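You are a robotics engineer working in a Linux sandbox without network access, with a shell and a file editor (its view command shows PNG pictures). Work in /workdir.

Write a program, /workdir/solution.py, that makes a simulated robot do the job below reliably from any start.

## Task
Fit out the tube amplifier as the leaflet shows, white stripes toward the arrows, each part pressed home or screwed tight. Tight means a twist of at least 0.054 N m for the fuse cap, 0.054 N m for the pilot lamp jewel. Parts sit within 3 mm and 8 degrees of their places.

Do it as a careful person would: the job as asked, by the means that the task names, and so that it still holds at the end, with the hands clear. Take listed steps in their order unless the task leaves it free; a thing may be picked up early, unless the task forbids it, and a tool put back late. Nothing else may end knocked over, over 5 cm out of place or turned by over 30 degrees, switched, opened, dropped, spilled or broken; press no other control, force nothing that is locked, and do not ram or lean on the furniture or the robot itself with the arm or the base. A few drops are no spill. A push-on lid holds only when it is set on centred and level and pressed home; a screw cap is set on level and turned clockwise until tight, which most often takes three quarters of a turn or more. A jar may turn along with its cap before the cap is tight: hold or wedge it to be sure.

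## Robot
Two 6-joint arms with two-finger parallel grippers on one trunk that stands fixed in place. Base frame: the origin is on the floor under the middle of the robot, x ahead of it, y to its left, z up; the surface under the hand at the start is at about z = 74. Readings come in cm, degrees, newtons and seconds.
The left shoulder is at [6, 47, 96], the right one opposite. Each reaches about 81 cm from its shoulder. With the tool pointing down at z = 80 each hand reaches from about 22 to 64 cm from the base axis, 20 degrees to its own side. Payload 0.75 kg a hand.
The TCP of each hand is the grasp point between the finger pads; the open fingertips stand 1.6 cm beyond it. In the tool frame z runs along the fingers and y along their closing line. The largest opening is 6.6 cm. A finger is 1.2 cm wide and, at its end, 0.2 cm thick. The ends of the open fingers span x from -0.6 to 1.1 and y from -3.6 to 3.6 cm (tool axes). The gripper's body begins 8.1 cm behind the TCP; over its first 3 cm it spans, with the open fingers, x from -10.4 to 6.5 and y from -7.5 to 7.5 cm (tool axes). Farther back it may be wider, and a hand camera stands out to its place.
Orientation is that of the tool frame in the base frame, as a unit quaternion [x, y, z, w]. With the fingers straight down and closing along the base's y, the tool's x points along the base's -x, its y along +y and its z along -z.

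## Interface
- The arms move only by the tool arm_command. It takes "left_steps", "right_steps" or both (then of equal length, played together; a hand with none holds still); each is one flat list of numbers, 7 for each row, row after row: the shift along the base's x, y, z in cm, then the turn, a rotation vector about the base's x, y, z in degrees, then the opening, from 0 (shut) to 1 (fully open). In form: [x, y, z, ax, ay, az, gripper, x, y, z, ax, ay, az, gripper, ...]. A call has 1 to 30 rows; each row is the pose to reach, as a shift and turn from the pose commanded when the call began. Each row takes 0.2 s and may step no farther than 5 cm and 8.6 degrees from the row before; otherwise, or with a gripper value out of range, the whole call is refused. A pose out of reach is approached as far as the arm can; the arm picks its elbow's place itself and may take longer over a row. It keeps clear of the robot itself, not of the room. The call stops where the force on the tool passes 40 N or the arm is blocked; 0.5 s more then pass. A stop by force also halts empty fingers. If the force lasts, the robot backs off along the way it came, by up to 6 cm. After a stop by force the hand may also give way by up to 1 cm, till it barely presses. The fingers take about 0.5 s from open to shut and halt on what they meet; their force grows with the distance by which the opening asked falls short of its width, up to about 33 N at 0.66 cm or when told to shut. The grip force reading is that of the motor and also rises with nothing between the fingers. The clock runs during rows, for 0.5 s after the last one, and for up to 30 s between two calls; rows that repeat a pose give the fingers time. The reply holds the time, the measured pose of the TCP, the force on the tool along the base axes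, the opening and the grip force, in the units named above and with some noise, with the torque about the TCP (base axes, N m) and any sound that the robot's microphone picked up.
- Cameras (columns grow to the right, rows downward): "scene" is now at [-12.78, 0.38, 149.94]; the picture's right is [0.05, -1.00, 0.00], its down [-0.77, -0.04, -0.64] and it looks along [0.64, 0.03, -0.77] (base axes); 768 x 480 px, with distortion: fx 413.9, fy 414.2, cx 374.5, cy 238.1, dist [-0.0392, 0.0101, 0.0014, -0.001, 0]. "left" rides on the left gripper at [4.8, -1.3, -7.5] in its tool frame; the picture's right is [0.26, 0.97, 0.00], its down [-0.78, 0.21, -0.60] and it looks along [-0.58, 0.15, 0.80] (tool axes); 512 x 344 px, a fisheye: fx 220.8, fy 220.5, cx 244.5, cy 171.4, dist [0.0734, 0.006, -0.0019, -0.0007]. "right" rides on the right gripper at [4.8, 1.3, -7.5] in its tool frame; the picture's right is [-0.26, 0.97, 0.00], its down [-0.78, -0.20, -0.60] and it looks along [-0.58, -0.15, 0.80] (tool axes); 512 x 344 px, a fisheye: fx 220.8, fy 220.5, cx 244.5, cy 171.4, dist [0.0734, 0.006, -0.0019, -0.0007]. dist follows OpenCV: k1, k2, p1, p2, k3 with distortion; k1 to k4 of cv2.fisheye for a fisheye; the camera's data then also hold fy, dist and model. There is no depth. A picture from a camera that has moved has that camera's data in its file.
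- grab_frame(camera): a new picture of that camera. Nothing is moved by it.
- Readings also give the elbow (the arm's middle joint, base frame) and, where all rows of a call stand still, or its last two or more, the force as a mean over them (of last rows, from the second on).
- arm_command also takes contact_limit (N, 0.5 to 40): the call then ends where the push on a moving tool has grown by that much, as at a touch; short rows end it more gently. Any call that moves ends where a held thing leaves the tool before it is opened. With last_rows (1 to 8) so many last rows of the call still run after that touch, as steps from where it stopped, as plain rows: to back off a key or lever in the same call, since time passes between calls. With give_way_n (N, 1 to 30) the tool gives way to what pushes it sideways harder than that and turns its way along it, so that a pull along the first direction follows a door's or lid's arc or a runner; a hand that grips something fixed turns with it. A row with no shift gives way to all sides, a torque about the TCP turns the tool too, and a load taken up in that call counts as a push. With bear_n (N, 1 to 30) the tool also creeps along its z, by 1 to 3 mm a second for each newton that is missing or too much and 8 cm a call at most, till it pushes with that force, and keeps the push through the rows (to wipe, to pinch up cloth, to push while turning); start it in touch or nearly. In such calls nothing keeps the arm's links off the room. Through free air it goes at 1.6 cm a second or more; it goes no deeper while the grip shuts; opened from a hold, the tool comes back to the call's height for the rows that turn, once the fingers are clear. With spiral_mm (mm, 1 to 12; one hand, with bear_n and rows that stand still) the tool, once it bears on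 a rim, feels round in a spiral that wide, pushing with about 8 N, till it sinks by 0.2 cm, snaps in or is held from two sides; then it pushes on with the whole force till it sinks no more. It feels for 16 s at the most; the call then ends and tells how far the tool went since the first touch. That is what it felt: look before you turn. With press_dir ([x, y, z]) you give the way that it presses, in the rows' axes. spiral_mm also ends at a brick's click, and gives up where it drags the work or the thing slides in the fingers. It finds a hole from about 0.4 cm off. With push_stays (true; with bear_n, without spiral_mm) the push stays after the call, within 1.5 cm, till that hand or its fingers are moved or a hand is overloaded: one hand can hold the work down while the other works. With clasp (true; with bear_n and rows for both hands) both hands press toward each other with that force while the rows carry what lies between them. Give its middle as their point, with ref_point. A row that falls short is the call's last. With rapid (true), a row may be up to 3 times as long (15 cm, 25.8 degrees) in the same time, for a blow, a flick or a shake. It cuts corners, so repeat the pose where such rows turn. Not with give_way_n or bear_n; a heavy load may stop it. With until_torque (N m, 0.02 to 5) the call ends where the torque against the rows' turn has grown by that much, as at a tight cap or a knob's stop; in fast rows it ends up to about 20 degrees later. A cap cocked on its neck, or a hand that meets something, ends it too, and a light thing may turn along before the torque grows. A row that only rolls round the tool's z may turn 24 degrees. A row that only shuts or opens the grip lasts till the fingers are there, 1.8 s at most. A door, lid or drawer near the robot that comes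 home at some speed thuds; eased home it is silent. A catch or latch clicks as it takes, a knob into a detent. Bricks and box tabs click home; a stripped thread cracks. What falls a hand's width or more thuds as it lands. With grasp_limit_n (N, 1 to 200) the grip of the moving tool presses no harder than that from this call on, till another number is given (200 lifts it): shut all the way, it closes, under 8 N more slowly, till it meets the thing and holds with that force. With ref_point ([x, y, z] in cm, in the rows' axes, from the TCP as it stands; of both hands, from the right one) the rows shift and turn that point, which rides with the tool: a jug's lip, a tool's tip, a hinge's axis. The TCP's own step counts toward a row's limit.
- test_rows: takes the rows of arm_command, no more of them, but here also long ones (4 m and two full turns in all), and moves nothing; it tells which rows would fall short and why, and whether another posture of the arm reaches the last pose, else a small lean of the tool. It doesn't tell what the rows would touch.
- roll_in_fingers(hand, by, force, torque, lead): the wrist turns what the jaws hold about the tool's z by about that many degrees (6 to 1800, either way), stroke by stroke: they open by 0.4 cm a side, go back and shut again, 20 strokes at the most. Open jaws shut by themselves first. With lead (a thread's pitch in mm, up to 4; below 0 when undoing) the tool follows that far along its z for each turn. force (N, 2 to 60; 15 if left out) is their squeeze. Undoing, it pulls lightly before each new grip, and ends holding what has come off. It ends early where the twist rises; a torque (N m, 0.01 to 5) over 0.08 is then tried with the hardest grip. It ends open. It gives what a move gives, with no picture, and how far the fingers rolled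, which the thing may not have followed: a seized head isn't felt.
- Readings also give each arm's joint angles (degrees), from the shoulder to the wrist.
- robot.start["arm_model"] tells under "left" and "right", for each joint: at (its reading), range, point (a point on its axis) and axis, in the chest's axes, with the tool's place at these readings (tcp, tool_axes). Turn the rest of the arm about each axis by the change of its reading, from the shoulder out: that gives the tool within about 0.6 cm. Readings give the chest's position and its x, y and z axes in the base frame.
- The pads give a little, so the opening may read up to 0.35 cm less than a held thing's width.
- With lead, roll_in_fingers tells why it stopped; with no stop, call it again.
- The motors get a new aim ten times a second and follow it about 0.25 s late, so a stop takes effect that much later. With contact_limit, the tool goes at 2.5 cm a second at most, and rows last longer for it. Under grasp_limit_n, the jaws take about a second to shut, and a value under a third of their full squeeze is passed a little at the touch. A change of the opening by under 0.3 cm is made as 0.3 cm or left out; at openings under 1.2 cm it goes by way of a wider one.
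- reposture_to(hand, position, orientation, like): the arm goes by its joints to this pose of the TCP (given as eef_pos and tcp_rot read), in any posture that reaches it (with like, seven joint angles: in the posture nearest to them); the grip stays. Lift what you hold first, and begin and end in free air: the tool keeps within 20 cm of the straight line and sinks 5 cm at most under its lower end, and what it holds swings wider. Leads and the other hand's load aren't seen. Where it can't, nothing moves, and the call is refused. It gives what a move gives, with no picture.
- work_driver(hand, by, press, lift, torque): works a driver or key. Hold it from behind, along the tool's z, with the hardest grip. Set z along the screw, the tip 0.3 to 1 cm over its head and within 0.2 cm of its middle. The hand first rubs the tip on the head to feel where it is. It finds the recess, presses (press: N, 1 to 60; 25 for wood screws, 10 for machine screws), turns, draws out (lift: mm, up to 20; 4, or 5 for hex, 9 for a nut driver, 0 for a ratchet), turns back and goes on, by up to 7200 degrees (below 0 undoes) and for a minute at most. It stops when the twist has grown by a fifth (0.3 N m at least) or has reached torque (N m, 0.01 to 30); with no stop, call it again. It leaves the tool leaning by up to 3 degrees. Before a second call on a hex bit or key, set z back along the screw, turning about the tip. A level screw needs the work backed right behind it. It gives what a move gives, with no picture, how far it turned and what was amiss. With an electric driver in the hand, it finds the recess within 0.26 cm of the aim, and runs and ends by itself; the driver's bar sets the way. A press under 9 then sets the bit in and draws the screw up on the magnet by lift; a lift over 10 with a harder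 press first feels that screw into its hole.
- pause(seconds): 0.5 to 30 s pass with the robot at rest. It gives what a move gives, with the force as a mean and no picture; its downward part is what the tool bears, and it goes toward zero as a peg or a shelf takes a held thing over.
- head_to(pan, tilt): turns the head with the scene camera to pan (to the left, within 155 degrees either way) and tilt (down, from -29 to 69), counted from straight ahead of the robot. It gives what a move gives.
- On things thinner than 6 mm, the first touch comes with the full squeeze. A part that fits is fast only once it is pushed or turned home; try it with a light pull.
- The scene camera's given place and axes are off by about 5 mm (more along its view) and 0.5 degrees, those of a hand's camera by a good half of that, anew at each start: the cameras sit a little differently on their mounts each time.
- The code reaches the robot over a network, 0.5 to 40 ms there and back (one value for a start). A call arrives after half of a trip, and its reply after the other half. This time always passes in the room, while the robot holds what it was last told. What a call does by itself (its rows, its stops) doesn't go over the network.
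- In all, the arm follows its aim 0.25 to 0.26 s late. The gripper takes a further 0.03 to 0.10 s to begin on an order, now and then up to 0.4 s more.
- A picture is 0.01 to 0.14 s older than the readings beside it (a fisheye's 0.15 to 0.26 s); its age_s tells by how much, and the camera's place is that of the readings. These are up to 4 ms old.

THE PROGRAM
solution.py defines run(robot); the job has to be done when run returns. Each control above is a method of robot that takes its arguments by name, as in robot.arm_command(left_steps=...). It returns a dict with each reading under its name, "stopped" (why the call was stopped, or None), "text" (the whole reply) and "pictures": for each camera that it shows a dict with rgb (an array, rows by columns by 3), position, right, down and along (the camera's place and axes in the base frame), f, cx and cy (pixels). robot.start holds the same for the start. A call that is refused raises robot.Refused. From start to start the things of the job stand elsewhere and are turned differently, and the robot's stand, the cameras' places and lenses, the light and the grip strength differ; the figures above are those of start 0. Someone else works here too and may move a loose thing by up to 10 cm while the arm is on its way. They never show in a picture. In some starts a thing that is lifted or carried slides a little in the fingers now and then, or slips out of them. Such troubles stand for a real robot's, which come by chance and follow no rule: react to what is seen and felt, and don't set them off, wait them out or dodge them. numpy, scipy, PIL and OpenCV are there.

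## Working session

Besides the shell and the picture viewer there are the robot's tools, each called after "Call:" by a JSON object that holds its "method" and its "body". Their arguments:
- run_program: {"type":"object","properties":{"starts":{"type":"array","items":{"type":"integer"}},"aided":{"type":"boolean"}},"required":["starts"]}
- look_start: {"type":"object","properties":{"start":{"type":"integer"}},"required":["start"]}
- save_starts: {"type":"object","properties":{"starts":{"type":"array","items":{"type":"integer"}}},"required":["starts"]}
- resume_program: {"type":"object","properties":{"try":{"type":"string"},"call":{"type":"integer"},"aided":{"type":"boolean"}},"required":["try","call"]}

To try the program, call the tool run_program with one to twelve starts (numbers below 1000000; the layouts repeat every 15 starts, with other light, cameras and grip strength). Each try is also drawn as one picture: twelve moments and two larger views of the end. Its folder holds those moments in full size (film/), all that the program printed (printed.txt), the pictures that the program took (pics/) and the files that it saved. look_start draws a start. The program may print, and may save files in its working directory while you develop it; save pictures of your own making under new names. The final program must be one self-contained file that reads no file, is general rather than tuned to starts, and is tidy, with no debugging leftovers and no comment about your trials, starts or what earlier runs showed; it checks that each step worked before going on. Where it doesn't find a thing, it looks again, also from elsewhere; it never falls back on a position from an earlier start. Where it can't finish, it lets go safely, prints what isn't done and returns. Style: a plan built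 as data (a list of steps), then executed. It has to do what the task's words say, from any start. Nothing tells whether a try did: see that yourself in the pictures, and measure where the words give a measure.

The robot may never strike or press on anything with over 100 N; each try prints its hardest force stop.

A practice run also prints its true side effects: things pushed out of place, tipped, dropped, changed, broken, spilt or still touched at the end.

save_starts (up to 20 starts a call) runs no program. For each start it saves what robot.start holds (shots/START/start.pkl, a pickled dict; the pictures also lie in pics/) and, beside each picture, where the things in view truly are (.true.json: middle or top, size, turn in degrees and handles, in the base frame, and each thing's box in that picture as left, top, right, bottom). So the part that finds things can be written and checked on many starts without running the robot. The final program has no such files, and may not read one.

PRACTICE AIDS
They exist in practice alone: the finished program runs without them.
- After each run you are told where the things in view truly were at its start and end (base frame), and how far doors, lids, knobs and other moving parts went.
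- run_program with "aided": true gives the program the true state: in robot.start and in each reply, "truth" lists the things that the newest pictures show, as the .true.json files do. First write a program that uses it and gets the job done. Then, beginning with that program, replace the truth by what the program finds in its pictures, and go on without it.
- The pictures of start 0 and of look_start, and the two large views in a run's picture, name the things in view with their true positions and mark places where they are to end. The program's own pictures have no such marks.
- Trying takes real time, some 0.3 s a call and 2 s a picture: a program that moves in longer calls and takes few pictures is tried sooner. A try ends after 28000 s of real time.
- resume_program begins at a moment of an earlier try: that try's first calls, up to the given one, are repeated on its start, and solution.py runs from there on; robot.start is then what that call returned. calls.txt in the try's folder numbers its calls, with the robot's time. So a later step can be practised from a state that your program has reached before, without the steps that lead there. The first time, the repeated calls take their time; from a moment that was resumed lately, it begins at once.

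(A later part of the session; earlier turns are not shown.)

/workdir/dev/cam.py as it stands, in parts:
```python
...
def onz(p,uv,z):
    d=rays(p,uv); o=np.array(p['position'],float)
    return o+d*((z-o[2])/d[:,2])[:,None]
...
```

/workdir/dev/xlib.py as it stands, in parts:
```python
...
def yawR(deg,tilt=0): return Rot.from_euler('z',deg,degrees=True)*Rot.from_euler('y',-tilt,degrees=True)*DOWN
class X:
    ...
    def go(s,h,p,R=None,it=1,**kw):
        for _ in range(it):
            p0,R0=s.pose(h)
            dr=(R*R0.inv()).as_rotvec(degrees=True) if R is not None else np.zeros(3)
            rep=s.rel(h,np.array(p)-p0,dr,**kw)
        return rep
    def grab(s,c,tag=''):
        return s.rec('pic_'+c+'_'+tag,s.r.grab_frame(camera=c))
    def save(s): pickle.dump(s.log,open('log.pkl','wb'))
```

Call:
{"method": "run_program", "body": {"starts": [0], "aided": true}}

```text
start 0: the program ran to its end; ended at 16 s after 20 calls; force stops 0; side effects: none; picture: runs/003_start0/film.png
truly, at the start (base frame, cm): amplifier chassis middle [47.4, 8.9, 80.1], turned -89.0 degrees; power tube middle [66.8, 47.5, 80.2], turned -79.0 degrees; power tube middle [65.8, 41.1, 80.2], turned -134.0 degrees; power tube middle [64.9, 34.8, 80.2], turned -99.0 degrees; power tube middle [60.8, 48.3, 80.2], turned -44.0 degrees; rectifier tube middle [69.7, -23.5, 81.0], turned -112.0 degrees; plug-in capacitor middle [69.3, -16.7, 79.2], turned -57.0 degrees; plug-in capacitor middle [70.1, -29.7, 79.2], turned -137.0 degrees; preamp tube middle [59.9, 42.0, 78.3], turned -119.0 degrees; tube shield middle [28.8, 26.9, 77.1], turned -113.0 degrees; control knob middle [34.4, -13.6, 75.0], turned -103.0 degrees; preamp tube middle [58.9, 35.7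, 78.3], turned -59.0 degrees; tube shield middle [46.5, 42.5, 77.1], turned -65.0 degrees; control knob middle [53.8, -27.0, 75.0], turned -65.0 degrees; preamp tube middle [53.4, 36.5, 78.3], turned -89.0 degrees; tube shield middle [42.9, 31.2, 77.1], turned -113.0 degrees
truly, at the end (base frame, cm): amplifier chassis middle [47.4, 8.9, 80.1], turned -89.0 degrees; power tube middle [66.8, 47.5, 80.2], turned -79.0 degrees; power tube middle [65.8, 41.1, 80.2], turned -134.0 degrees; power tube middle [64.9, 34.8, 80.2], turned -99.0 degrees; power tube middle [60.8, 48.3, 80.2], turned -44.0 degrees; rectifier tube middle [69.7, -23.5, 81.0], turned -112.0 degrees; plug-in capacitor middle [69.3, -16.7, 79.2], turned -57.0 degrees; plug-in capacitor middle [70.1, -29.7, 79.2], turned -137.0 degrees; preamp tube middle [59.9, 42.0, 78.3], turned -119.0 degrees; tube shield middle [28.8, 26.9, 77.1], turned -113.0 degrees; control knob middle [34.4, -13.6, 75.0], turned -103.0 degrees; preamp tube middle [58.9, 35.7, 78.3], turned -59.0 degrees; tube shield middle [46.5, 42.5, 77.1], turned -65.0 degrees; control knob middle [53.8, -27.0, 75.0], turned -65.0 degrees; preamp tube middle [53.4, 36.5, 78.3], turned -89.0 degrees; tube shield middle [42.9, 31.2, 77.1], turned -113.0 degrees
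['Refused', 'start']
clock: 2.0
left_eef_pos: [43.88, 38.41, 102.11]
left_tcp_rot: [0.0, 1.0, 0.0, -0.005]
left_wrist_force: [-2.2, -0.6, -0.6]
left_moment: [0.07, -0.02, 0.0]
left_opening: 6.6
left_finger_force: 0.0
left_joint angles: [12.7, 6.4, 0.0, 89.6, 0.1, 84.7, 12.6]
left_elbow: [15.0, 45.0, 125.2]
right_eef_pos: [35.32, -29.72, 104.22]
right_tcp_rot: [0.001, 1.0, 0.001, -0.004]
right_wrist_force: [11.3, 7.3, 4.1]
right_moment: [0.01, -0.15, -0.01]
right_opening: 6.6
right_finger_force: 0.1
right_joint angles: [30.3, -3.3, 0.0, 97.3, 0.3, 86.3, 30.3]
right_elbow: [9.6, -44.91, 126.28]
right joints allow a turn about the tool's z of: [140.0, -200.0]
chest position: [-0.01, 0.01, 96.0]
chest axes: [[1.0, 0.0, 0.0], [0.0, 1.0, 0.0], [0.0, 0.0, 1.0]]
head pan, tilt: [2.7, 50.0]
dict_keys(['stopped', 'text', 'clock', 'left_eef_pos', 'left_tcp_rot', 'left_wrist_force', 'left_moment', 'left_opening', 'left_finger_force', 'left_joint angles', 'left_elbow', 'right_eef_pos', 'right_tcp_rot', 'right_wrist_force', 'right_moment', 'right_opening', 'right_finger_force', 'right_joint angles', 'right_elbow', "right joints allow a turn about the tool's z of", 'chest position', 'chest axes', 'head pan, tilt', 'truth', 'pictures']) dict_keys([]) 1.0489721298217773
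taken
dict_keys(['stopped', 'text', 'taken', 'truth', 'pictures']) 0.9457697868347168
24 99 [69.99, 23.84, 98.39] [22.9, 37.0, 0.0, 65.4, -24.2, 25.9, 29.7] [-16.4, 6.4, 0.0]
14 99 [70.25, 14.16, 98.97] [32.0, 49.5, 0.0, 41.8, -29.2, 39.2, 36.3] [-20.3, 14.2, -2.6]
4 99 [70.15, 9.96, 98.85] [35.5, 64.0, 0.0, 13.6, -26.6, 52.8, 31.9] [-4.9, 3.7, 1.8]
-5 99 [70.13, 9.93, 98.82] [35.5, 64.0, 0.0, 13.7, -26.5, 52.8, 31.6] [-0.7, 1.1, 2.2]
-5 92 [69.96, 9.66, 98.79] [35.8, 64.1, 0.0, 13.7, -26.5, 52.8, 31.6] [-1.5, 2.0, 2.9]
4 92 [69.49, 9.01, 96.91] [36.5, 64.0, 0.0, 16.7, -27.7, 51.8, 33.6] [6.0, -5.0, 1.9]
14 92 [67.67, 13.99, 90.42] [33.0, 49.9, 0.0, 54.0, -32.0, 34.1, 42.7] [19.6, -14.8, -2.9]
24 92 [68.1, 23.88, 92.46] [23.4, 38.1, 0.0, 72.6, -26.7, 22.2, 33.9] [17.3, -7.8, -2.4]
```

```bash
cd /workdir; ls -R runs/003_start0 | head -70; cat runs/003_start0/calls.txt | cut -c1-200 | head -30; python3 -c "
import cv2,glob,numpy as np
f=sorted(glob.glob('runs/003_start0/pics/*left.png'))[1:]
print(f)
ims=[cv2.rotate(cv2.imread(a),cv2.ROTATE_180) for a in f]
while len(ims)<9: ims.append(ims[0]*0)
cv2.imwrite('v/a.png',np.vstack([np.hstack(ims[j*3:j*3+3]) for j in range(3)]))
"
```

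```text
runs/003_start0:
calls.txt
film
film.png
log.pkl
pics
printed.txt
solution.py

runs/003_start0/film:
00_0s.png
01_0s.png
02_2s.png
03_2s.png
04_2s.png
05_7s.png
06_7s.png
07_14s.png
08_14s.png
09_14s.png
10_16s.png
11_16s.png

runs/003_start0/pics:
000_left.json
000_left.png
000_right.json
000_right.png
000_scene.json
000_scene.png
002_scene.json
002_scene.png
005_left.json
005_left.png
008_left.json
008_left.png
010_left.json
010_left.png
012_left.json
012_left.png
014_left.json
014_left.png
016_left.json
016_left.png
018_left.json
018_left.png
021_left.json
021_left.png
1 2.0 s arm_command
2 2.1 s grab_frame
3 3.6 s arm_command
4 5.7 s arm_command
5 5.7 s grab_frame
6 7.3 s arm_command
7 7.3 s grab_frame
8 8.4 s arm_command
9 8.4 s grab_frame
10 9.2 s arm_command
11 9.2 s grab_frame
12 9.9 s arm_command
13 9.9 s grab_frame
14 10.7 s arm_command
15 10.7 s grab_frame
16 12.1 s arm_command
17 12.1 s grab_frame
18 13.6 s arm_command
19 13.6 s grab_frame
20 15.5 s arm_command
['runs/003_start0/pics/005_left.png', 'runs/003_start0/pics/008_left.png', 'runs/003_start0/pics/010_left.png', 'runs/003_start0/pics/012_left.png', 'runs/003_start0/pics/014_left.png', 'runs/003_start0/pics/016_left.png', 'runs/003_start0/pics/018_left.png', 'runs/003_start0/pics/021_left.png']
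```

View /workdir/v/a.png

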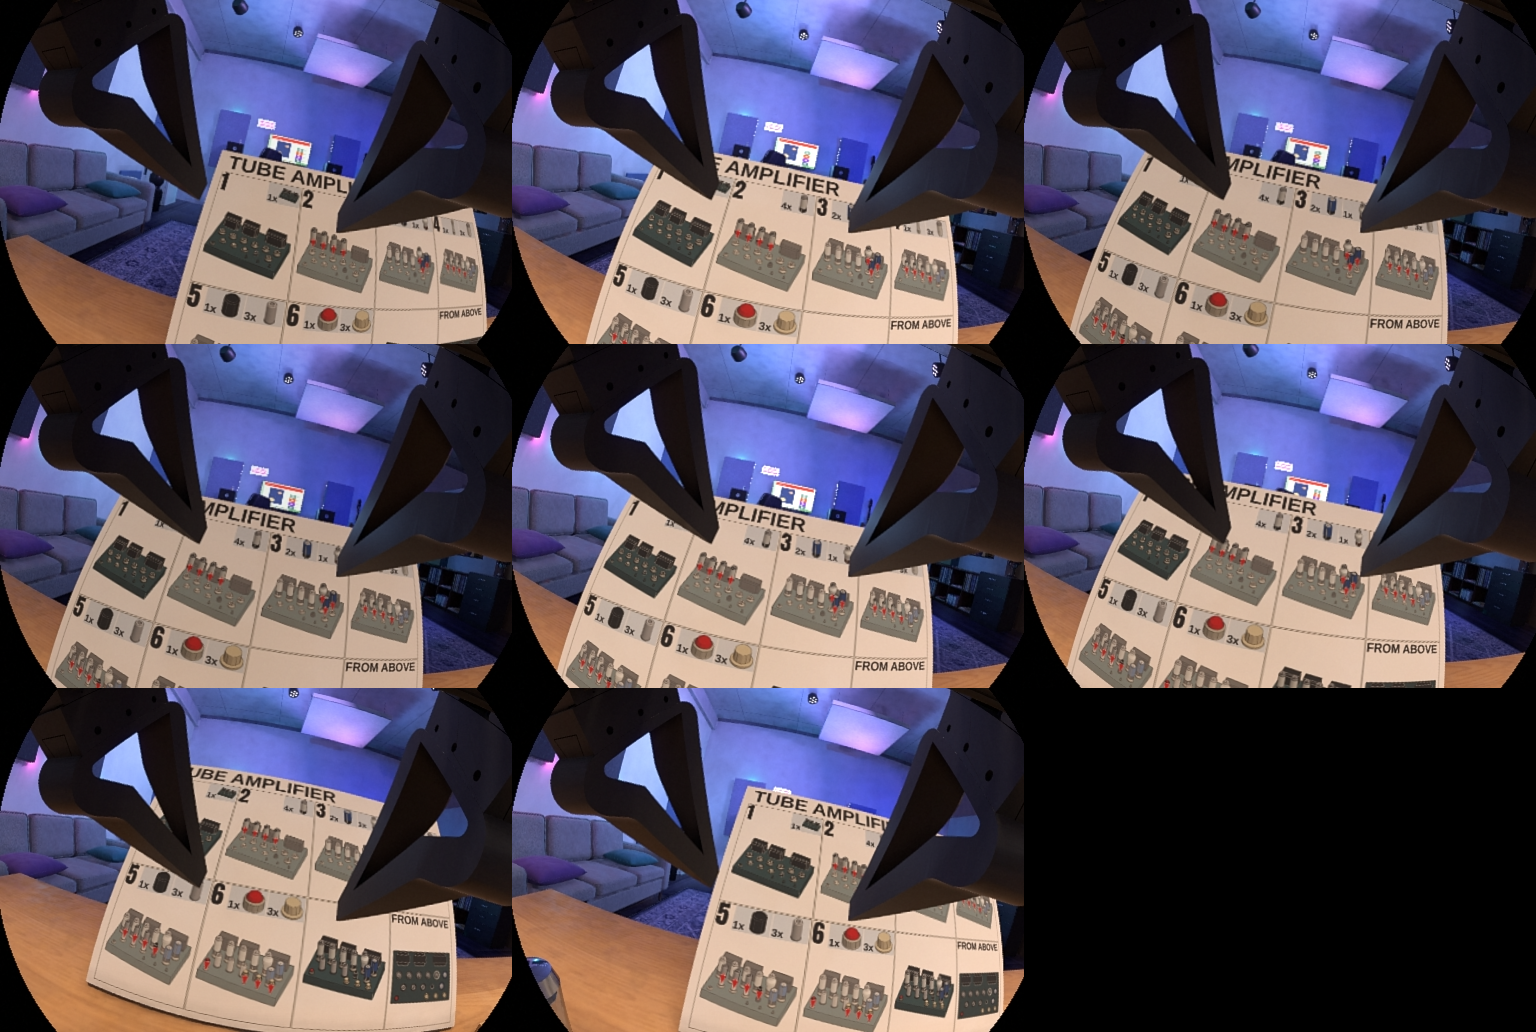

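```bash
cd /workdir; cat > dev/e2.py <<'E'
def run(robot):
    x=X(robot)
    x.go('left',[35,35,104],yawR(0))
    x.go('right',[35,-30,104],yawR(0))
    x.grab('scene')
    # leaflet, right part by right hand, left part by left hand
    x.go('right',[55,-15,104],yawR(15,30))
    for p,yaw,t in (([74,-12,104],20,35),([74,-6,102],25,35),([72,-10,96],20,35),([71,-10,91],20,30),([71,-4,91],25,30)):
        rep=x.go('right',p,yawR(yaw,t),hold=2); print(p,rep['right_eef_pos'],rep['right_joint angles'])
        x.grab('right','leaf')
    x.go('right',[60,-10,100],yawR(15,0))
    for p,yaw,t in (([45,-10,92],0,0),([45,-5,88],0,0),([38,-8,86],0,0),([38,-2,85],0,-20),([44,-6,88],0,-30),([46,0,88],0,-30)):
        rep=x.go('right',p,yawR(yaw,t),hold=2); print(p,rep['right_eef_pos'],rep['right_joint angles'])
        x.grab('right','chassis')
    x.go('right',[35,-30,104],yawR(0))
    x.go('left',[55,15,104],yawR(-15,30))
    for p,yaw,t in (([74,14,104],-20,35),([72,14,96],-20,35),([71,12,91],-20,30)):
        rep=x.go('left',p,yawR(yaw,t),hold=2); print(p,rep['left_eef_pos'],rep['left_joint angles'])
        x.grab('left','leaf')
    x.go('left',[60,10,100],yawR(0,0))
    for p,yaw,t in (([45,10,92],0,0),([45,8,88],0,0),([38,12,86],0,0),([38,12,85],0,-20),([44,10,88],0,-30),([46,2,88],0,-30)):
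        rep=x.go('left',p,yawR(yaw,t),hold=2); print(p,rep['left_eef_pos'],rep['left_joint angles'])
        x.grab('left','chassis')
    x.go('left',[50,25,104],yawR(0,0))
    x.save()
E
cat dev/xlib.py dev/e2.py > solution.py; python3 - <<'E'
import sys; sys.path.insert(0,'/workdir/dev')
from cam import *
d=pickle.load(open('/workdir/shots/12/start.pkl','rb')); p=d['pictures']['scene']
print(onz(p,[[292,236],[452,250]],74))
E
```

```text
[[ 70.19864323  29.91878331  74.        ]
 [ 66.22087301 -19.3538371   74.        ]]
```

```bash
cd /workdir; python3 - <<'E'
import sys; sys.path.insert(0,'/workdir/dev')
from cam import *
d=pickle.load(open('/workdir/shots/7/start.pkl','rb')); p=d['pictures']['scene']
print(onz(p,[[312,250],[455,250]],74))
cv2.imwrite('v/a.png',cv2.resize(p['rgb'][120:400,150:600,::-1],None,fx=3,fy=3,interpolation=cv2.INTER_CUBIC))
E
```

```text
[[ 70.51084268  11.02644856  74.        ]
 [ 67.20769125 -30.56354897  74.        ]]
```

View /workdir/v/a.png

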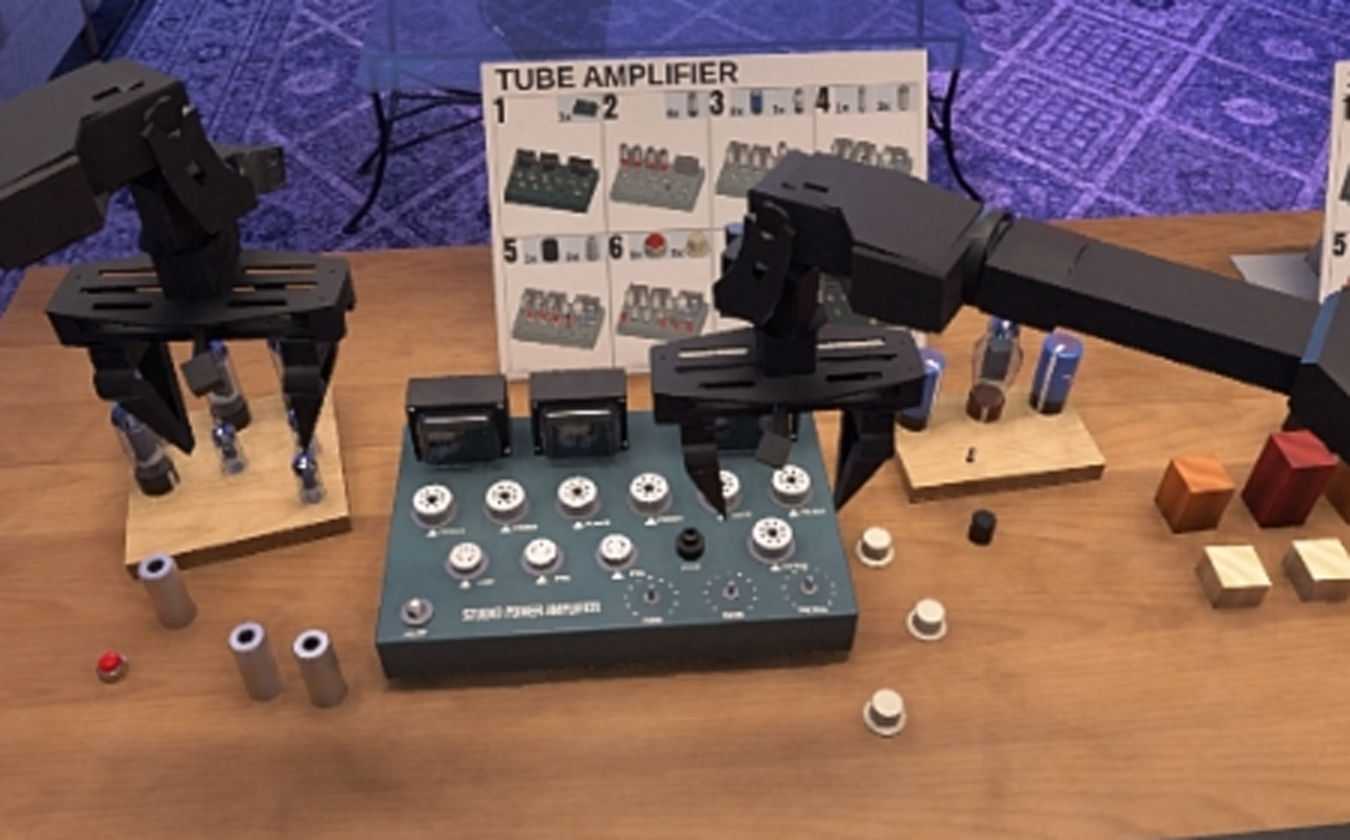

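```bash
cd /workdir; sed -i 's/for p,yaw,t in ((\[74,-12,104\].*/for p,yaw,t in (([73,-26,104],15,35),([73,-17,104],20,35),([71,-26,96],15,35),([70,-26,90],15,30),([70,-17,90],20,30),([70,-8,90],25,30)):/; s/for p,yaw,t in ((\[74,14,104\].*/for p,yaw,t in (([70,6,104],-25,35),([69,6,96],-25,35),([68,5,91],-25,30)):/' dev/e2.py; cat dev/xlib.py dev/e2.py > solution.py; grep -n "for p" solution.py
```

```text
38:    for p,yaw,t in (([73,-26,104],15,35),([73,-17,104],20,35),([71,-26,96],15,35),([70,-26,90],15,30),([70,-17,90],20,30),([70,-8,90],25,30)):
42:    for p,yaw,t in (([45,-10,92],0,0),([45,-5,88],0,0),([38,-8,86],0,0),([38,-2,85],0,-20),([44,-6,88],0,-30),([46,0,88],0,-30)):
47:    for p,yaw,t in (([70,6,104],-25,35),([69,6,96],-25,35),([68,5,91],-25,30)):
51:    for p,yaw,t in (([45,10,92],0,0),([45,8,88],0,0),([38,12,86],0,0),([38,12,85],0,-20),([44,10,88],0,-30),([46,2,88],0,-30)):
```

Call:
{"method": "run_program", "body": {"starts": [7], "aided": true}}

```text
start 7: the program ran to its end; ended at 41 s after 51 calls; force stops 0; side effects: none; picture: runs/004_start7/film.png
truly, at the start (base frame, cm): amplifier chassis middle [49.9, -0.5, 80.1], turned -90.0 degrees; power tube middle [64.6, 40.2, 80.2], turned -57.0 degrees; power tube middle [66.0, 33.9, 80.2], turned -112.0 degrees; power tube middle [67.4, 27.7, 80.2], turned -77.0 degrees; power tube middle [58.7, 38.8, 80.2], turned -22.0 degrees; rectifier tube middle [62.0, -35.3, 81.0], turned -110.0 degrees; plug-in capacitor middle [61.4, -28.5, 79.2], turned -55.0 degrees; plug-in capacitor middle [62.5, -41.4, 79.2], turned -135.0 degrees; preamp tube middle [60.2, 32.6, 78.3], turned -97.0 degrees; tube shield middle [38.2, 21.9, 77.1], turned -101.0 degrees; control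 knob middle [48.1, -22.3, 75.0], turned -109.0 degrees; preamp tube middle [61.6, 26.4, 78.3], turned -37.0 degrees; tube shield middle [39.2, 26.7, 77.1], turned -86.0 degrees; control knob middle [32.8, -19.8, 75.0], turned -81.0 degrees; preamp tube middle [56.1, 25.1, 78.3], turned -67.0 degrees; tube shield middle [46.3, 34.9, 77.1], turned -56.0 degrees
truly, at the end (base frame, cm): amplifier chassis middle [49.9, -0.5, 80.1], turned -90.0 degrees; power tube middle [64.6, 40.2, 80.2], turned -57.0 degrees; power tube middle [66.0, 33.9, 80.2], turned -112.0 degrees; power tube middle [67.4, 27.7, 80.2], turned -77.0 degrees; power tube middle [58.7, 38.8, 80.2], turned -22.0 degrees; rectifier tube middle [62.0, -35.3, 81.0], turned -110.0 degrees; plug-in capacitor middle [61.4, -28.5, 79.2], turned -55.0 degrees; plug-in capacitor middle [62.5, -41.4, 79.2], turned -135.0 degrees; preamp tube middle [60.2, 32.6, 78.3], turned -97.0 degrees; tube shield middle [38.2, 21.9, 77.1], turned -101.0 degrees; control knob middle [48.1, -22.3, 75.0], turned -109.0 degrees; preamp tube middle [61.6, 26.4, 78.3], turned -37.0 degrees; tube shield middle [39.2, 26.7, 77.1], turned -86.0 degrees; control knob middle [32.8, -19.8, 75.0], turned -81.0 degrees; preamp tube middle [56.1, 25.1, 78.3], turned -67.0 degrees; tube shield middle [46.3, 34.9, 77.1], turned -56.0 degrees
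[73, -26, 104] [67.66, -22.5, 103.09] [22.8, 55.0, 0.0, 12.2, -3.7, 80.4, 6.9]
[73, -17, 104] [67.87, -22.4, 103.02] [22.8, 55.5, 0.0, 11.6, -3.7, 80.0, 6.9]
[71, -26, 96] [70.83, -26.19, 94.34] [18.4, 51.0, 0.0, 37.7, -2.3, 57.8, 4.1]
[70, -26, 90] [69.94, -26.19, 90.86] [18.6, 51.3, 0.0, 42.7, -2.3, 55.4, 4.3]
[70, -17, 90] [69.73, -19.14, 91.6] [24.3, 65.3, 0.0, 14.1, -2.7, 69.5, 5.7]
[70, -8, 90] [69.7, -18.99, 91.35] [24.5, 65.6, 0.0, 13.8, -2.8, 69.5, 5.7]
[45, -10, 92] [45.09, -10.24, 90.99] [43.7, 41.5, 0.0, 55.4, -1.2, 84.5, 43.8]
[45, -5, 88] [44.89, -5.1, 89.66] [47.2, 49.8, 0.0, 42.5, -0.2, 86.4, 47.2]
[38, -8, 86] [37.96, -8.04, 84.56] [50.6, 38.0, 0.0, 74.5, 0.2, 69.0, 50.5]
[38, -2, 85] [37.95, -1.96, 86.35] [49.3, 59.6, 0.0, 31.9, 15.2, 99.8, 50.6]
[44, -6, 88] [39.48, -3.18, 86.36] [46.7, 68.3, 0.0, 15.4, 17.7, 110.7, 51.3]
[46, 0, 88] [39.6, -3.05, 86.71] [46.7, 68.4, 0.0, 14.5, 17.8, 110.8, 51.3]
[70, 6, 104] [61.11, 11.32, 103.87] [35.4, 52.4, 0.0, 15.8, -8.3, 80.4, 15.3]
[69, 6, 96] [61.27, 11.19, 103.57] [35.4, 54.2, 0.0, 12.9, -8.2, 81.5, 15.1]
[68, 5, 91] [61.47, 11.0, 102.61] [35.4, 55.1, 0.0, 12.8, -8.1, 80.9, 14.7]
[45, 10, 92] [45.16, 10.38, 90.41] [43.4, 41.7, 0.0, 56.0, -0.8, 83.8, 43.6]
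[45, 8, 88] [44.83, 8.2, 89.92] [45.0, 42.6, 0.0, 55.4, -0.1, 80.6, 44.9]
[38, 12, 86] [37.78, 12.07, 84.72] [47.7, 32.0, 0.0, 85.1, -0.1, 64.2, 47.6]
[38, 12, 85] [38.03, 11.81, 86.51] [42.1, 39.2, 0.0, 70.5, 13.6, 83.9, 39.4]
[44, 10, 88] [43.37, 9.99, 87.61] [38.2, 67.6, 0.0, 16.3, 19.7, 118.1, 44.3]
[46, 2, 88] [43.4, 10.0, 87.53] [38.2, 68.3, 0.0, 15.1, 19.8, 118.7, 44.6]
```

```bash
cd /workdir; cat > dev/mont.py <<'E'
import cv2,numpy as np
def mont(ims,cols,out,scale=1,labels=None):
    ims=[cv2.resize(i,None,fx=scale,fy=scale,interpolation=cv2.INTER_CUBIC) if scale!=1 else i.copy() for i in ims]
    h=max(i.shape[0] for i in ims); w=max(i.shape[1] for i in ims)
    rows=(len(ims)+cols-1)//cols
    o=np.zeros((rows*h,cols*w,3),np.uint8)
    for k,i in enumerate(ims):
        if i.ndim==2: i=cv2.cvtColor(i,cv2.COLOR_GRAY2BGR)
        o[k//cols*h:k//cols*h+i.shape[0],k%cols*w:k%cols*w+i.shape[1]]=i
        if labels: cv2.putText(o,str(labels[k]),(k%cols*w+3,k//cols*h+14),0,0.45,(0,255,255),1,cv2.LINE_AA)
    cv2.imwrite(out,o)
E
python3 - <<'E'
import sys; sys.path.insert(0,'/workdir/dev')
from mont import *; import glob
f=[a for a in sorted(glob.glob('/workdir/runs/004_start7/pics/*.png')) if '000_' not in a and 'scene' not in a]
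ims=[cv2.rotate(cv2.imread(a),cv2.ROTATE_180) for a in f]
mont([ims[i] for i in (0,2,3,4)],2,'/workdir/v/a.png',1.8)
mont([ims[i] for i in (6,7,8,9,10,17,18,19,16)],3,'/workdir/v/b.png',1.2,labels=[f[i][-14:] for i in (6,7,8,9,10,17,18,19,16)])
E
```

```text
(no output)
```

View /workdir/v/a.png

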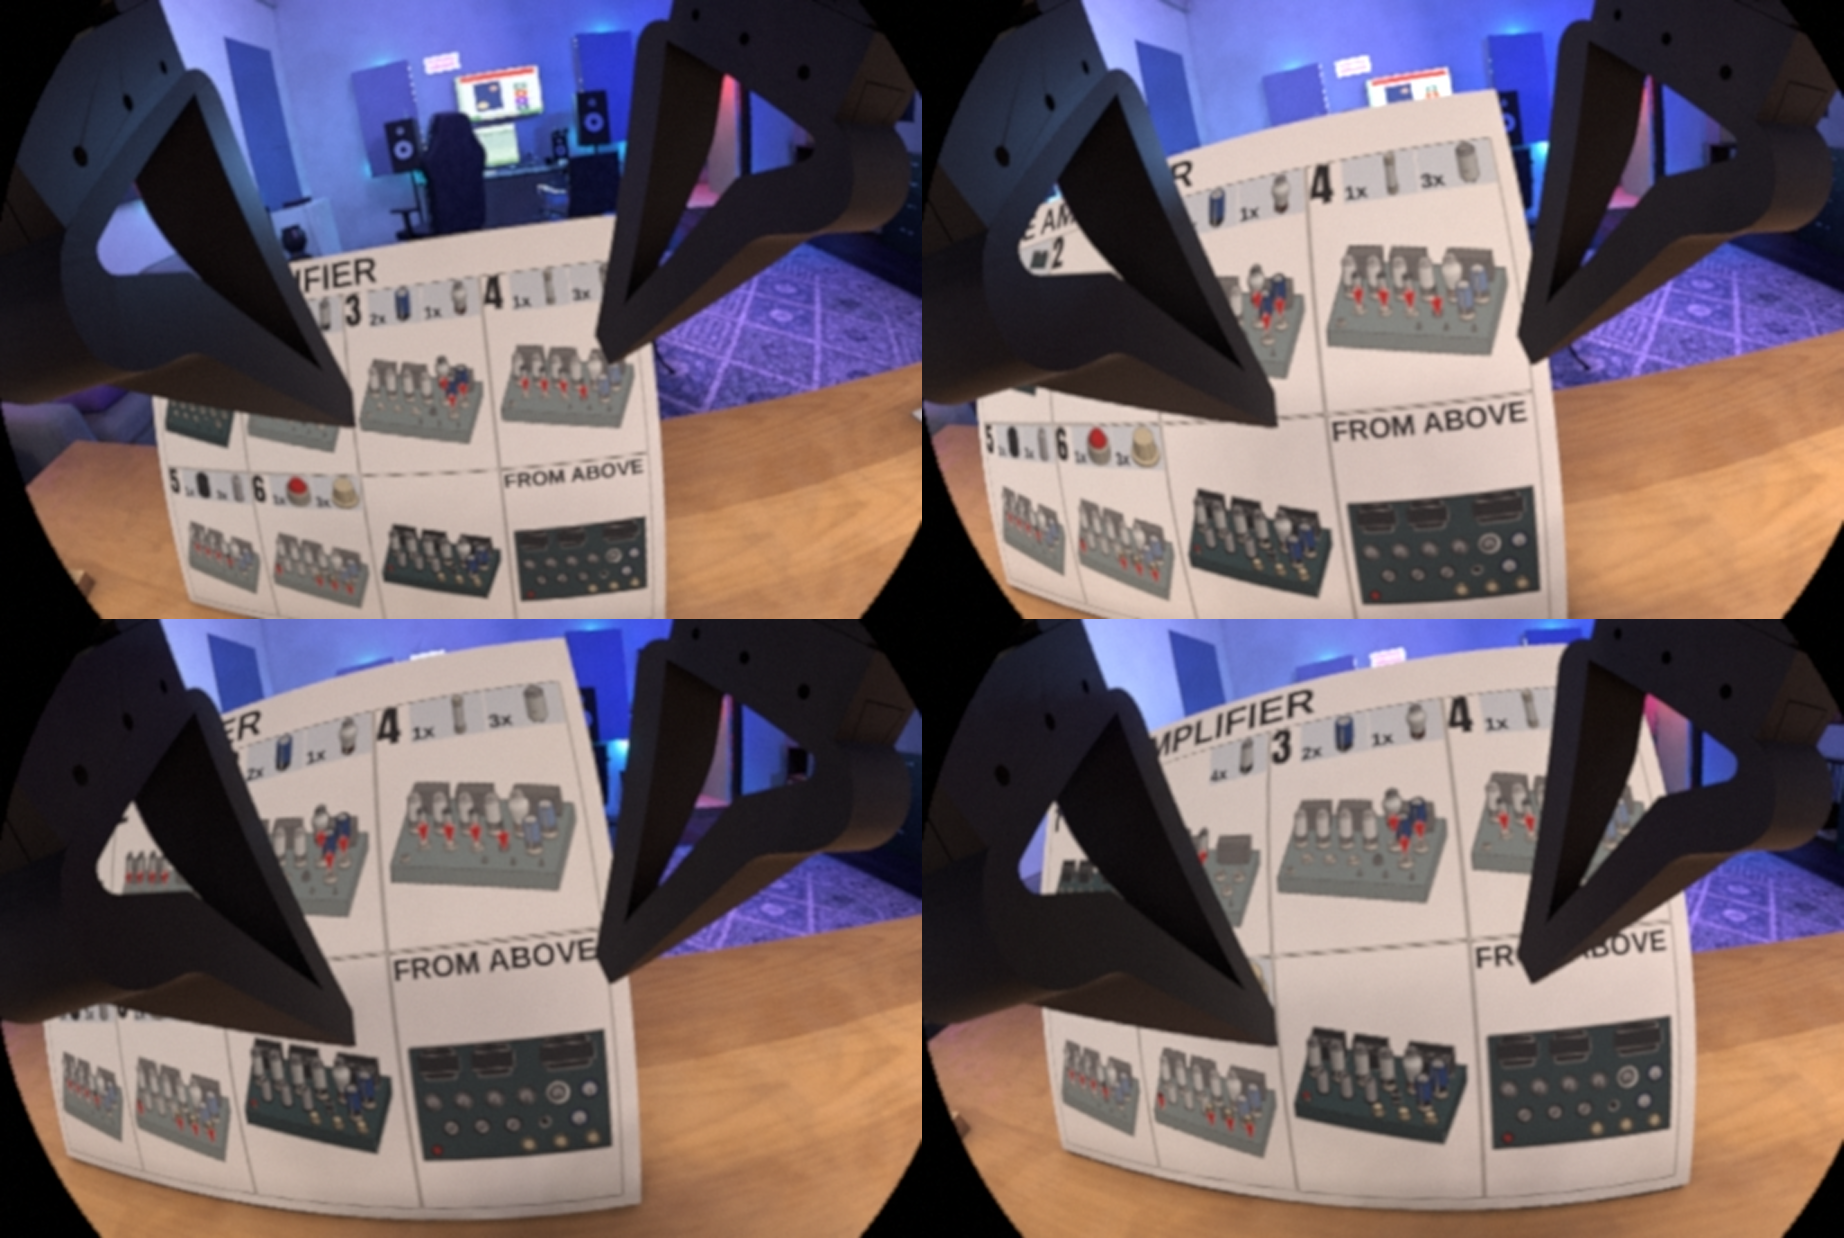

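View /workdir/v/b.png

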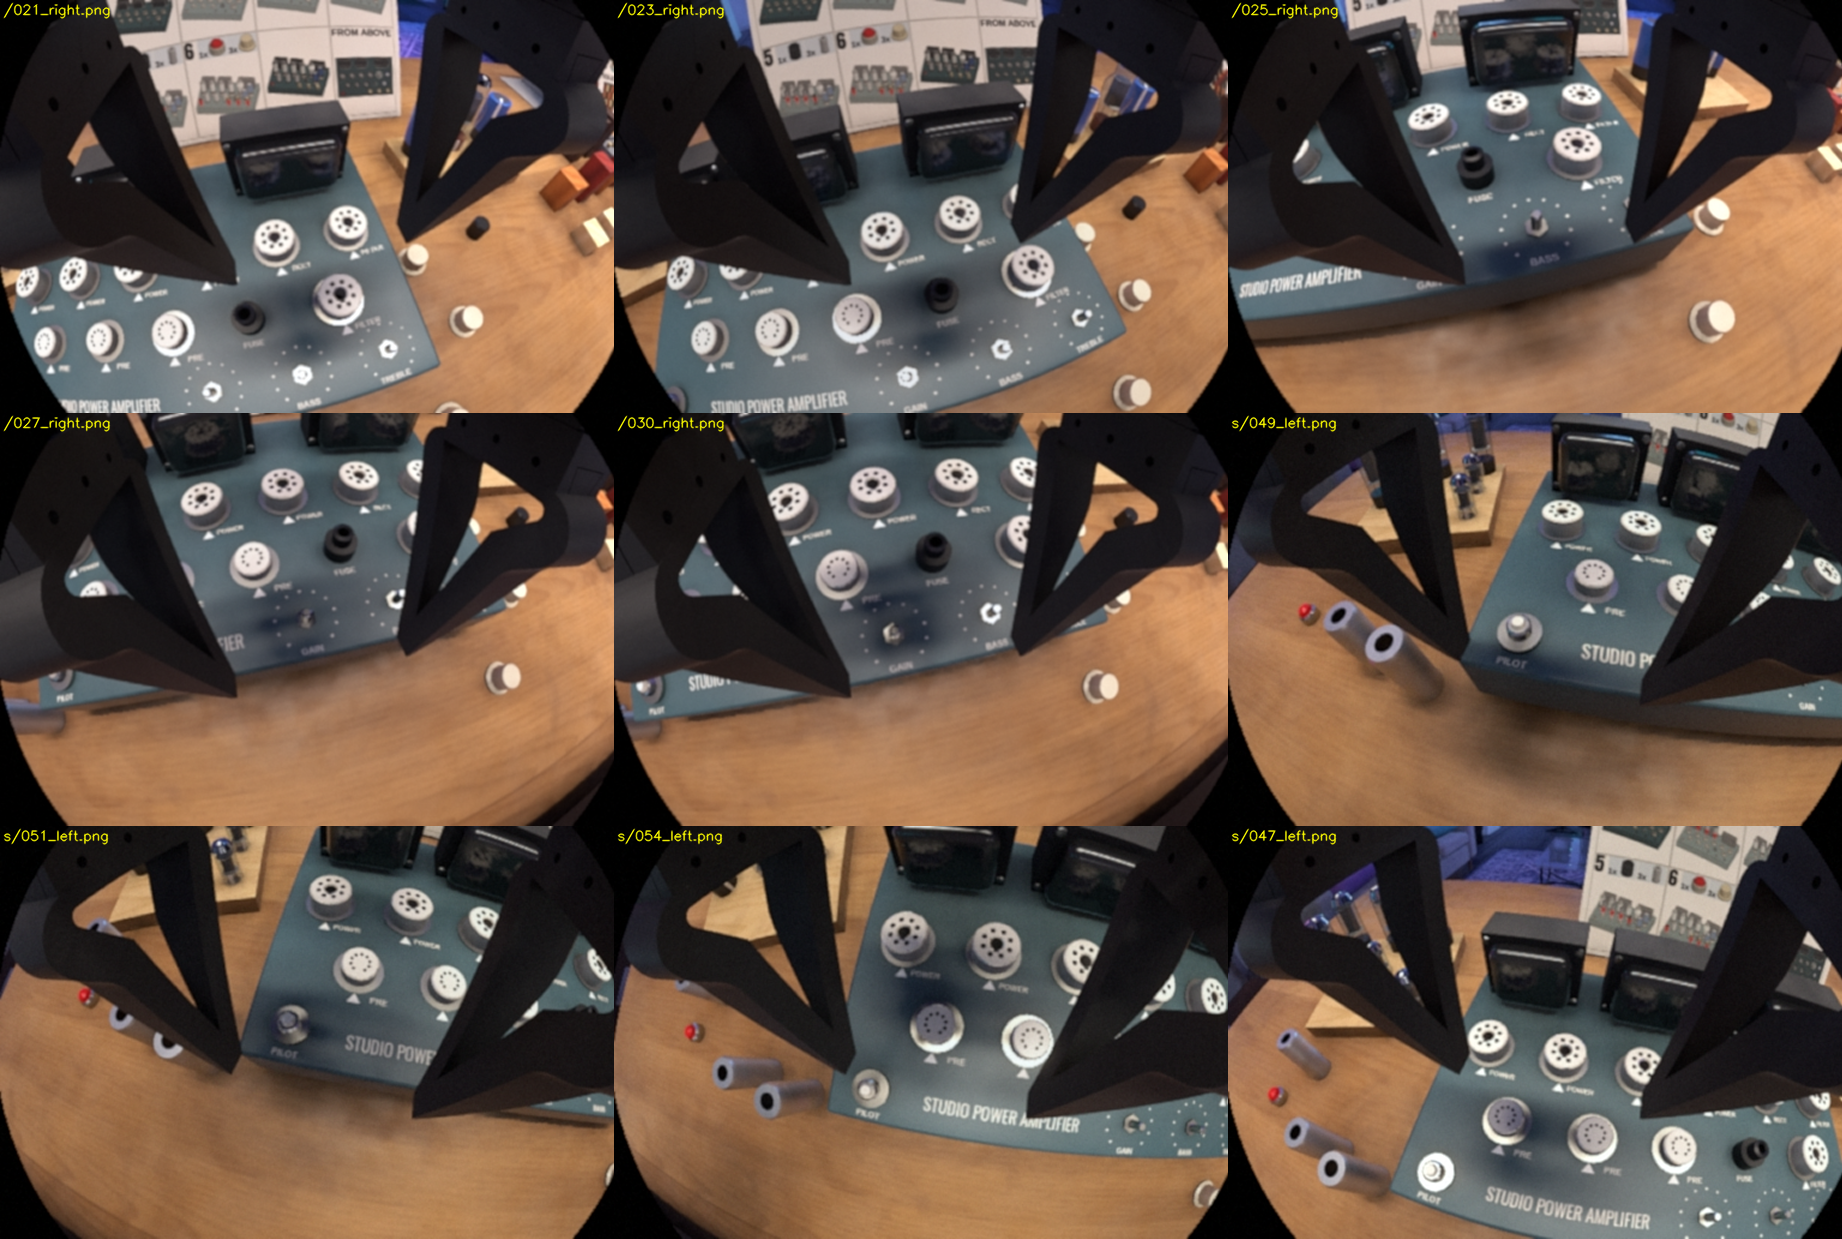

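View /workdir/runs/004_start7/film.png

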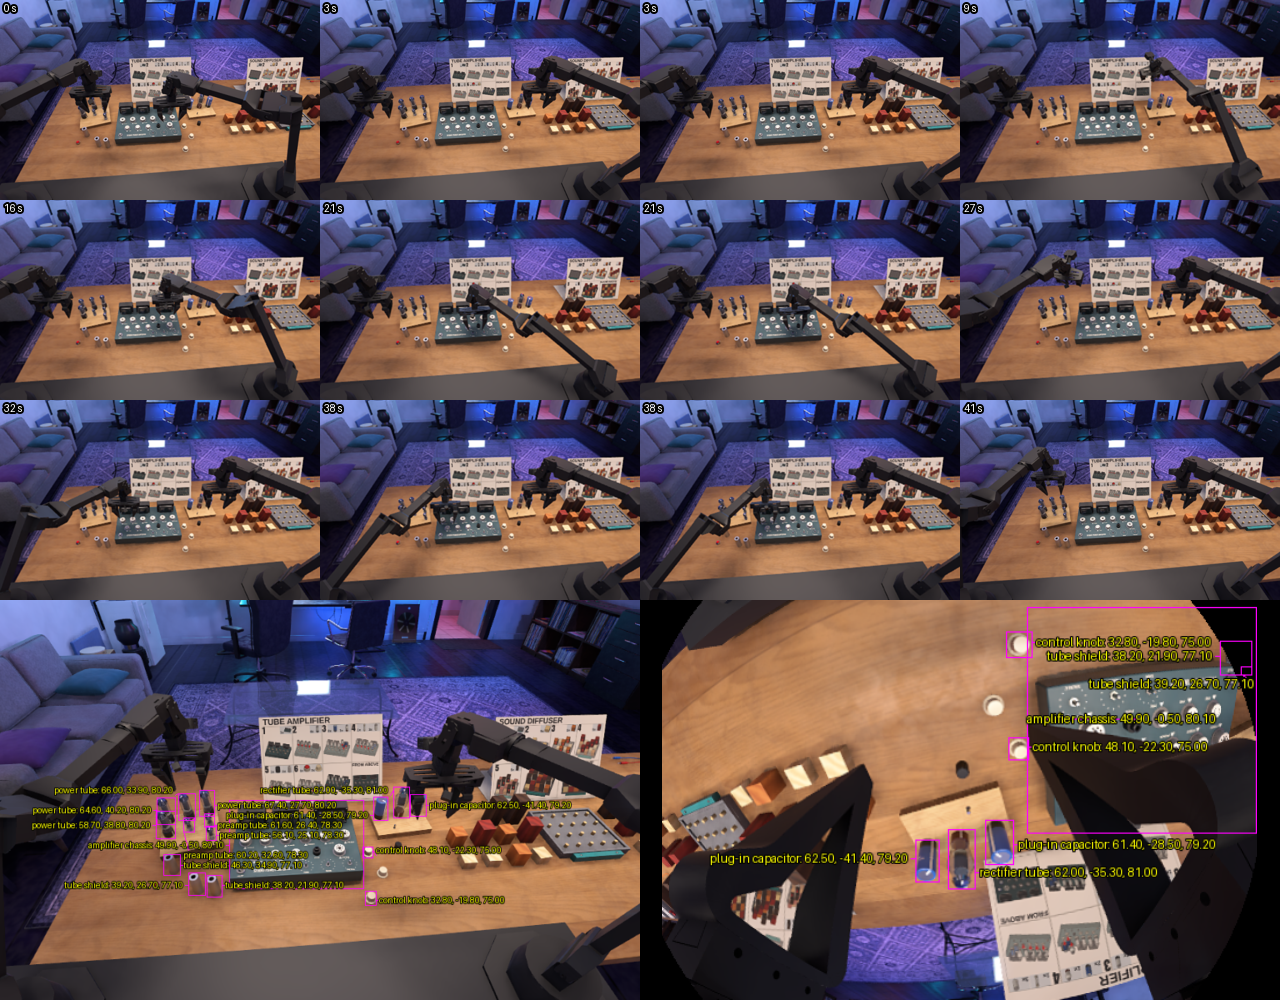

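```bash
cd /workdir; python3 - <<'E'
import pickle,json,numpy as np
log=pickle.load(open('runs/004_start7/log.pkl','rb'))
names=set()
for t,r in log:
    if 'truth' in r:
        tr=r['truth']
        for x in (tr if isinstance(tr,list) else tr.get('things',[])): names.add(x['name'])
print(names)
t,r=log[-3]; print(t,r.keys()); print(r['truth'])
for i in range(15):
    th={}
    for c in ['scene','left','right']:
        d=json.load(open(f'/workdir/shots/{i}/pics/000_{c}.true.json'))
        for t in d['things']: th[(t['name'],tuple(t['centre']))]=t
    s=''
    for (n,c),t in sorted(th.items()):
        h=47 if c[1]>5 else -47
        if 'chassis' in n: s+=f' CH{c[:2]},{t["yaw"]:.0f} '
        else: s+=f' {n.split()[0][:3] if "shield" not in n else "shi"}:{np.hypot(c[0]-6,c[1]-h):.0f}/{t["yaw"]+90:.0f}'
    print(i,s)
E
```

```text
{'rectifier tube', 'preamp tube', 'control knob', 'power tube', 'tube shield', 'glass fuse', 'plug-in capacitor', 'amplifier chassis'}
rel dict_keys(['stopped', 'text', 'clock', 'left_eef_pos', 'left_tcp_rot', 'left_wrist_force', 'left_moment', 'left_opening', 'left_finger_force', 'left_joint angles', 'left_elbow', 'left hand out of reach, approached as far as the arm can', 'right_eef_pos', 'right_tcp_rot', 'right_wrist_force', 'right_moment', 'right_opening', 'right_finger_force', 'right_joint angles', 'right_elbow', "left joints allow a turn about the tool's z of", 'chest position', 'chest axes', 'head pan, tilt', 'truth', 'pictures'])
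[{'name': 'amplifier chassis', 'centre': [49.9, -0.5, 80.1], 'size': [36.0, 23.0, 12.2], 'yaw': -90.0, 'tilt': 0, 'foot_top_z': [74.0, 86.2]}, {'name': 'power tube', 'centre': [64.6, 40.2, 80.2], 'size': [3.3, 3.3, 10.9], 'yaw': -57.0, 'tilt': 0, 'foot_top_z': [74.8, 85.7]}, {'name': 'power tube', 'centre': [66.0, 33.9, 80.2], 'size': [3.3, 3.3, 10.9], 'yaw': -112.0, 'tilt': 0, 'foot_top_z': [74.8, 85.7]}, {'name': 'power tube', 'centre': [67.4, 27.7, 80.2], 'size': [3.3, 3.3, 10.9], 'yaw': -77.0, 'tilt': 0, 'foot_top_z': [74.8, 85.7]}, {'name': 'power tube', 'centre': [58.7, 38.8, 80.2], 'size': [3.3, 3.3, 10.9], 'yaw': -22.0, 'tilt': 0, 'foot_top_z': [74.8, 85.7]}, {'name': 'rectifier tube', 'centre': [62.0, -35.3, 81.0], 'size': [4.4, 4.4, 12.4], 'yaw': -110.0, 'tilt': 0, 'foot_top_z': [74.8, 87.2]}, {'name': 'plug-in capacitor', 'centre': [61.4, -28.5, 79.2], 'size': [3.5, 3.5, 8.9], 'yaw': -55.0, 'tilt': 0, 'foot_top_z': [74.8, 83.7]}, {'name': 'plug-in capacitor', 'centre': [62.5, -41.4, 79.2], 'size': [3.5, 3.5, 8.9], 'yaw': -135.0, 'tilt': 0, 'foot_top_z': [74.8, 83.7]}, {'name': 'preamp tube', 'centre': [60.2, 32.6, 78.3], 'size': [2.1, 2.1, 5.6], 'yaw': -97.0, 'tilt': 0, 'foot_top_z': [75.5, 81.1]}, {'name': 'tube shield', 'centre': [38.2, 21.9, 77.1], 'size': [2.7, 2.8, 6.3], 'yaw': -101.0, 'tilt': 0, 'foot_top_z': [74.0, 80.3]}, {'name': 'control knob', 'centre': [48.1, -22.3, 75.0], 'size': [3.1, 3.1, 2.1], 'yaw': -109.0, 'tilt': 0, 'foot_top_z': [74.0, 76.1]}, {'name': 'preamp tube', 'centre': [61.6, 26.4, 78.3], 'size': [2.1, 2.1, 5.6], 'yaw': -37.0, 'tilt': 0, 'foot_top_z': [75.5, 81.1]}, {'name': 'tube shield', 'centre': [39.2, 26.7, 77.1], 'size': [2.7, 2.8, 6.3], 'yaw': -86.0, 'tilt': 0, 'foot_top_z': [74.0, 80.3]}, {'name': 'control knob', 'centre': [32.8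, -19.8, 75.0], 'size': [3.1, 3.1, 2.1], 'yaw': -81.0, 'tilt': 0, 'foot_top_z': [74.0, 76.1]}, {'name': 'preamp tube', 'centre': [56.1, 25.1, 78.3], 'size': [2.1, 2.1, 5.6], 'yaw': -67.0, 'tilt': 0, 'foot_top_z': [75.5, 81.1]}, {'name': 'tube shield', 'centre': [46.3, 34.9, 77.1], 'size': [2.7, 2.8, 6.3], 'yaw': -56.0, 'tilt': 0, 'foot_top_z': [74.0, 80.3]}]
0  CH(47.4, 8.9),-89  con:44/-13 con:52/25 plu:70/33 plu:66/-47 pow:55/46 pow:60/-9 pow:60/-44 pow:61/11 pre:49/1 pre:54/31 pre:54/-29 rec:68/-22 shi:30/-23 shi:40/-23 shi:41/25
1  CH(55.1, 1.3),-90  con:39/-24 con:49/-34 plu:60/-55 plu:64/25 pow:51/56 pow:57/21 pow:58/-34 pow:61/1 pre:50/11 pre:53/-19 pre:55/41 rec:62/-30 shi:32/-8 shi:44/-35 shi:40/16
2  CH(55.7, 9.6),-84  con:39/25 con:45/-3 gla:61/-9 plu:62/-59 plu:68/21 pow:54/35 pow:56/-20 pow:57/-55 pow:59/0 pre:44/-10 pre:50/20 pre:51/-40 rec:65/-34 shi:32/2 shi:34/-6
3  CH(50.4, -0.7),-77  con:41/16 con:38/2 plu:53/-55 plu:57/25 pow:48/52 pow:56/-3 pow:54/-38 pow:54/17 pre:45/7 pre:50/37 pre:49/-23 rec:55/-30 shi:37/31 shi:28/16 shi:40/5
4  CH(49.8, -2.7),-89  con:41/25 con:39/-12 gla:50/7 plu:56/37 plu:55/-43 pow:55/38 pow:60/-17 pow:60/-52 pow:61/3 pre:48/-7 pre:54/23 pre:54/-37 rec:55/-18 shi:43/-24 shi:41/-15
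5  CH(51.3, -0.8),-92  con:35/-35 con:37/4 plu:61/36 plu:59/-44 pow:47/90 pow:51/55 pow:56/0 pow:60/35 pre:53/45 pre:52/15 pre:57/75 rec:60/-19 shi:33/6 shi:36/-25 shi:40/-8
6  CH(49.9, -1.2),-86  con:43/-15 con:46/-23 plu:58/-51 plu:62/29 pow:48/78 pow:53/43 pow:57/-12 pow:61/23 pre:52/33 pre:52/3 pre:56/63 rec:60/-26 shi:34/35 shi:39/9 shi:39/-29
7  CH(49.9, -0.5),-90  con:38/9 con:49/-19 plu:58/35 plu:57/-45 pow:53/68 pow:59/33 pow:61/-22 pow:64/13 pre:55/23 pre:56/-7 pre:59/53 rec:57/-20 shi:41/-11 shi:39/4 shi:42/34
8  CH(48.9, 0.3),-88  con:40/-6 con:45/-32 gla:52/27 plu:57/57 plu:60/-23 pow:58/48 pow:66/-7 pow:65/-42 pow:64/13 pre:54/3 pre:60/33 pre:59/-27 rec:58/2 shi:40/2 shi:45/24
9  CH(57.6, -3.0),-94  con:39/-24 con:45/-2 plu:55/40 plu:55/-40 pow:49/67 pow:55/32 pow:57/-23 pow:61/12 pre:52/22 pre:52/-8 pre:56/52 rec:55/-15 shi:42/-2 shi:37/-22 shi:39/-9
10  CH(58.1, -2.6),-84  con:37/17 con:42/-21 plu:59/36 plu:58/-44 pow:54/62 pow:60/27 pow:62/-28 pow:64/7 pre:54/17 pre:56/-13 pre:59/47 rec:58/-19 shi:39/33 shi:46/17 shi:44/2
11  CH(55.0, -2.0),-91  con:34/-13 con:36/35 plu:55/38 plu:54/-42 pow:51/49 pow:59/-6 pow:58/-41 pow:57/14 pre:48/4 pre:54/34 pre:52/-26 rec:54/-17 shi:36/15 shi:41/-25 shi:33/13
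12  CH(46.8, -1.3),-96  con:40/16 con:51/-15 plu:59/-58 plu:64/22 pow:47/56 pow:53/21 pow:54/-34 pow:56/1 pre:45/11 pre:48/-19 pre:51/41 rec:61/-33 shi:34/-1 shi:39/23 shi:54/17
13  CH(52.2, -1.7),-87  con:44/-23 con:46/36 plu:59/-64 plu:65/16 pow:50/62 pow:56/27 pow:57/-28 pow:60/7 pre:49/17 pre:52/-13 pre:54/47 rec:61/-39 shi:34/-34 shi:40/-11 shi:38/-16
14  CH(55.9, -2.4),-86  con:34/35 con:44/27 plu:61/36 plu:60/-44 pow:58/33 pow:62/-22 pow:62/-57 pow:64/-2 pre:50/-12 pre:56/18 pre:56/-42 rec:60/-19 shi:39/27 shi:37/28 shi:39/25
```

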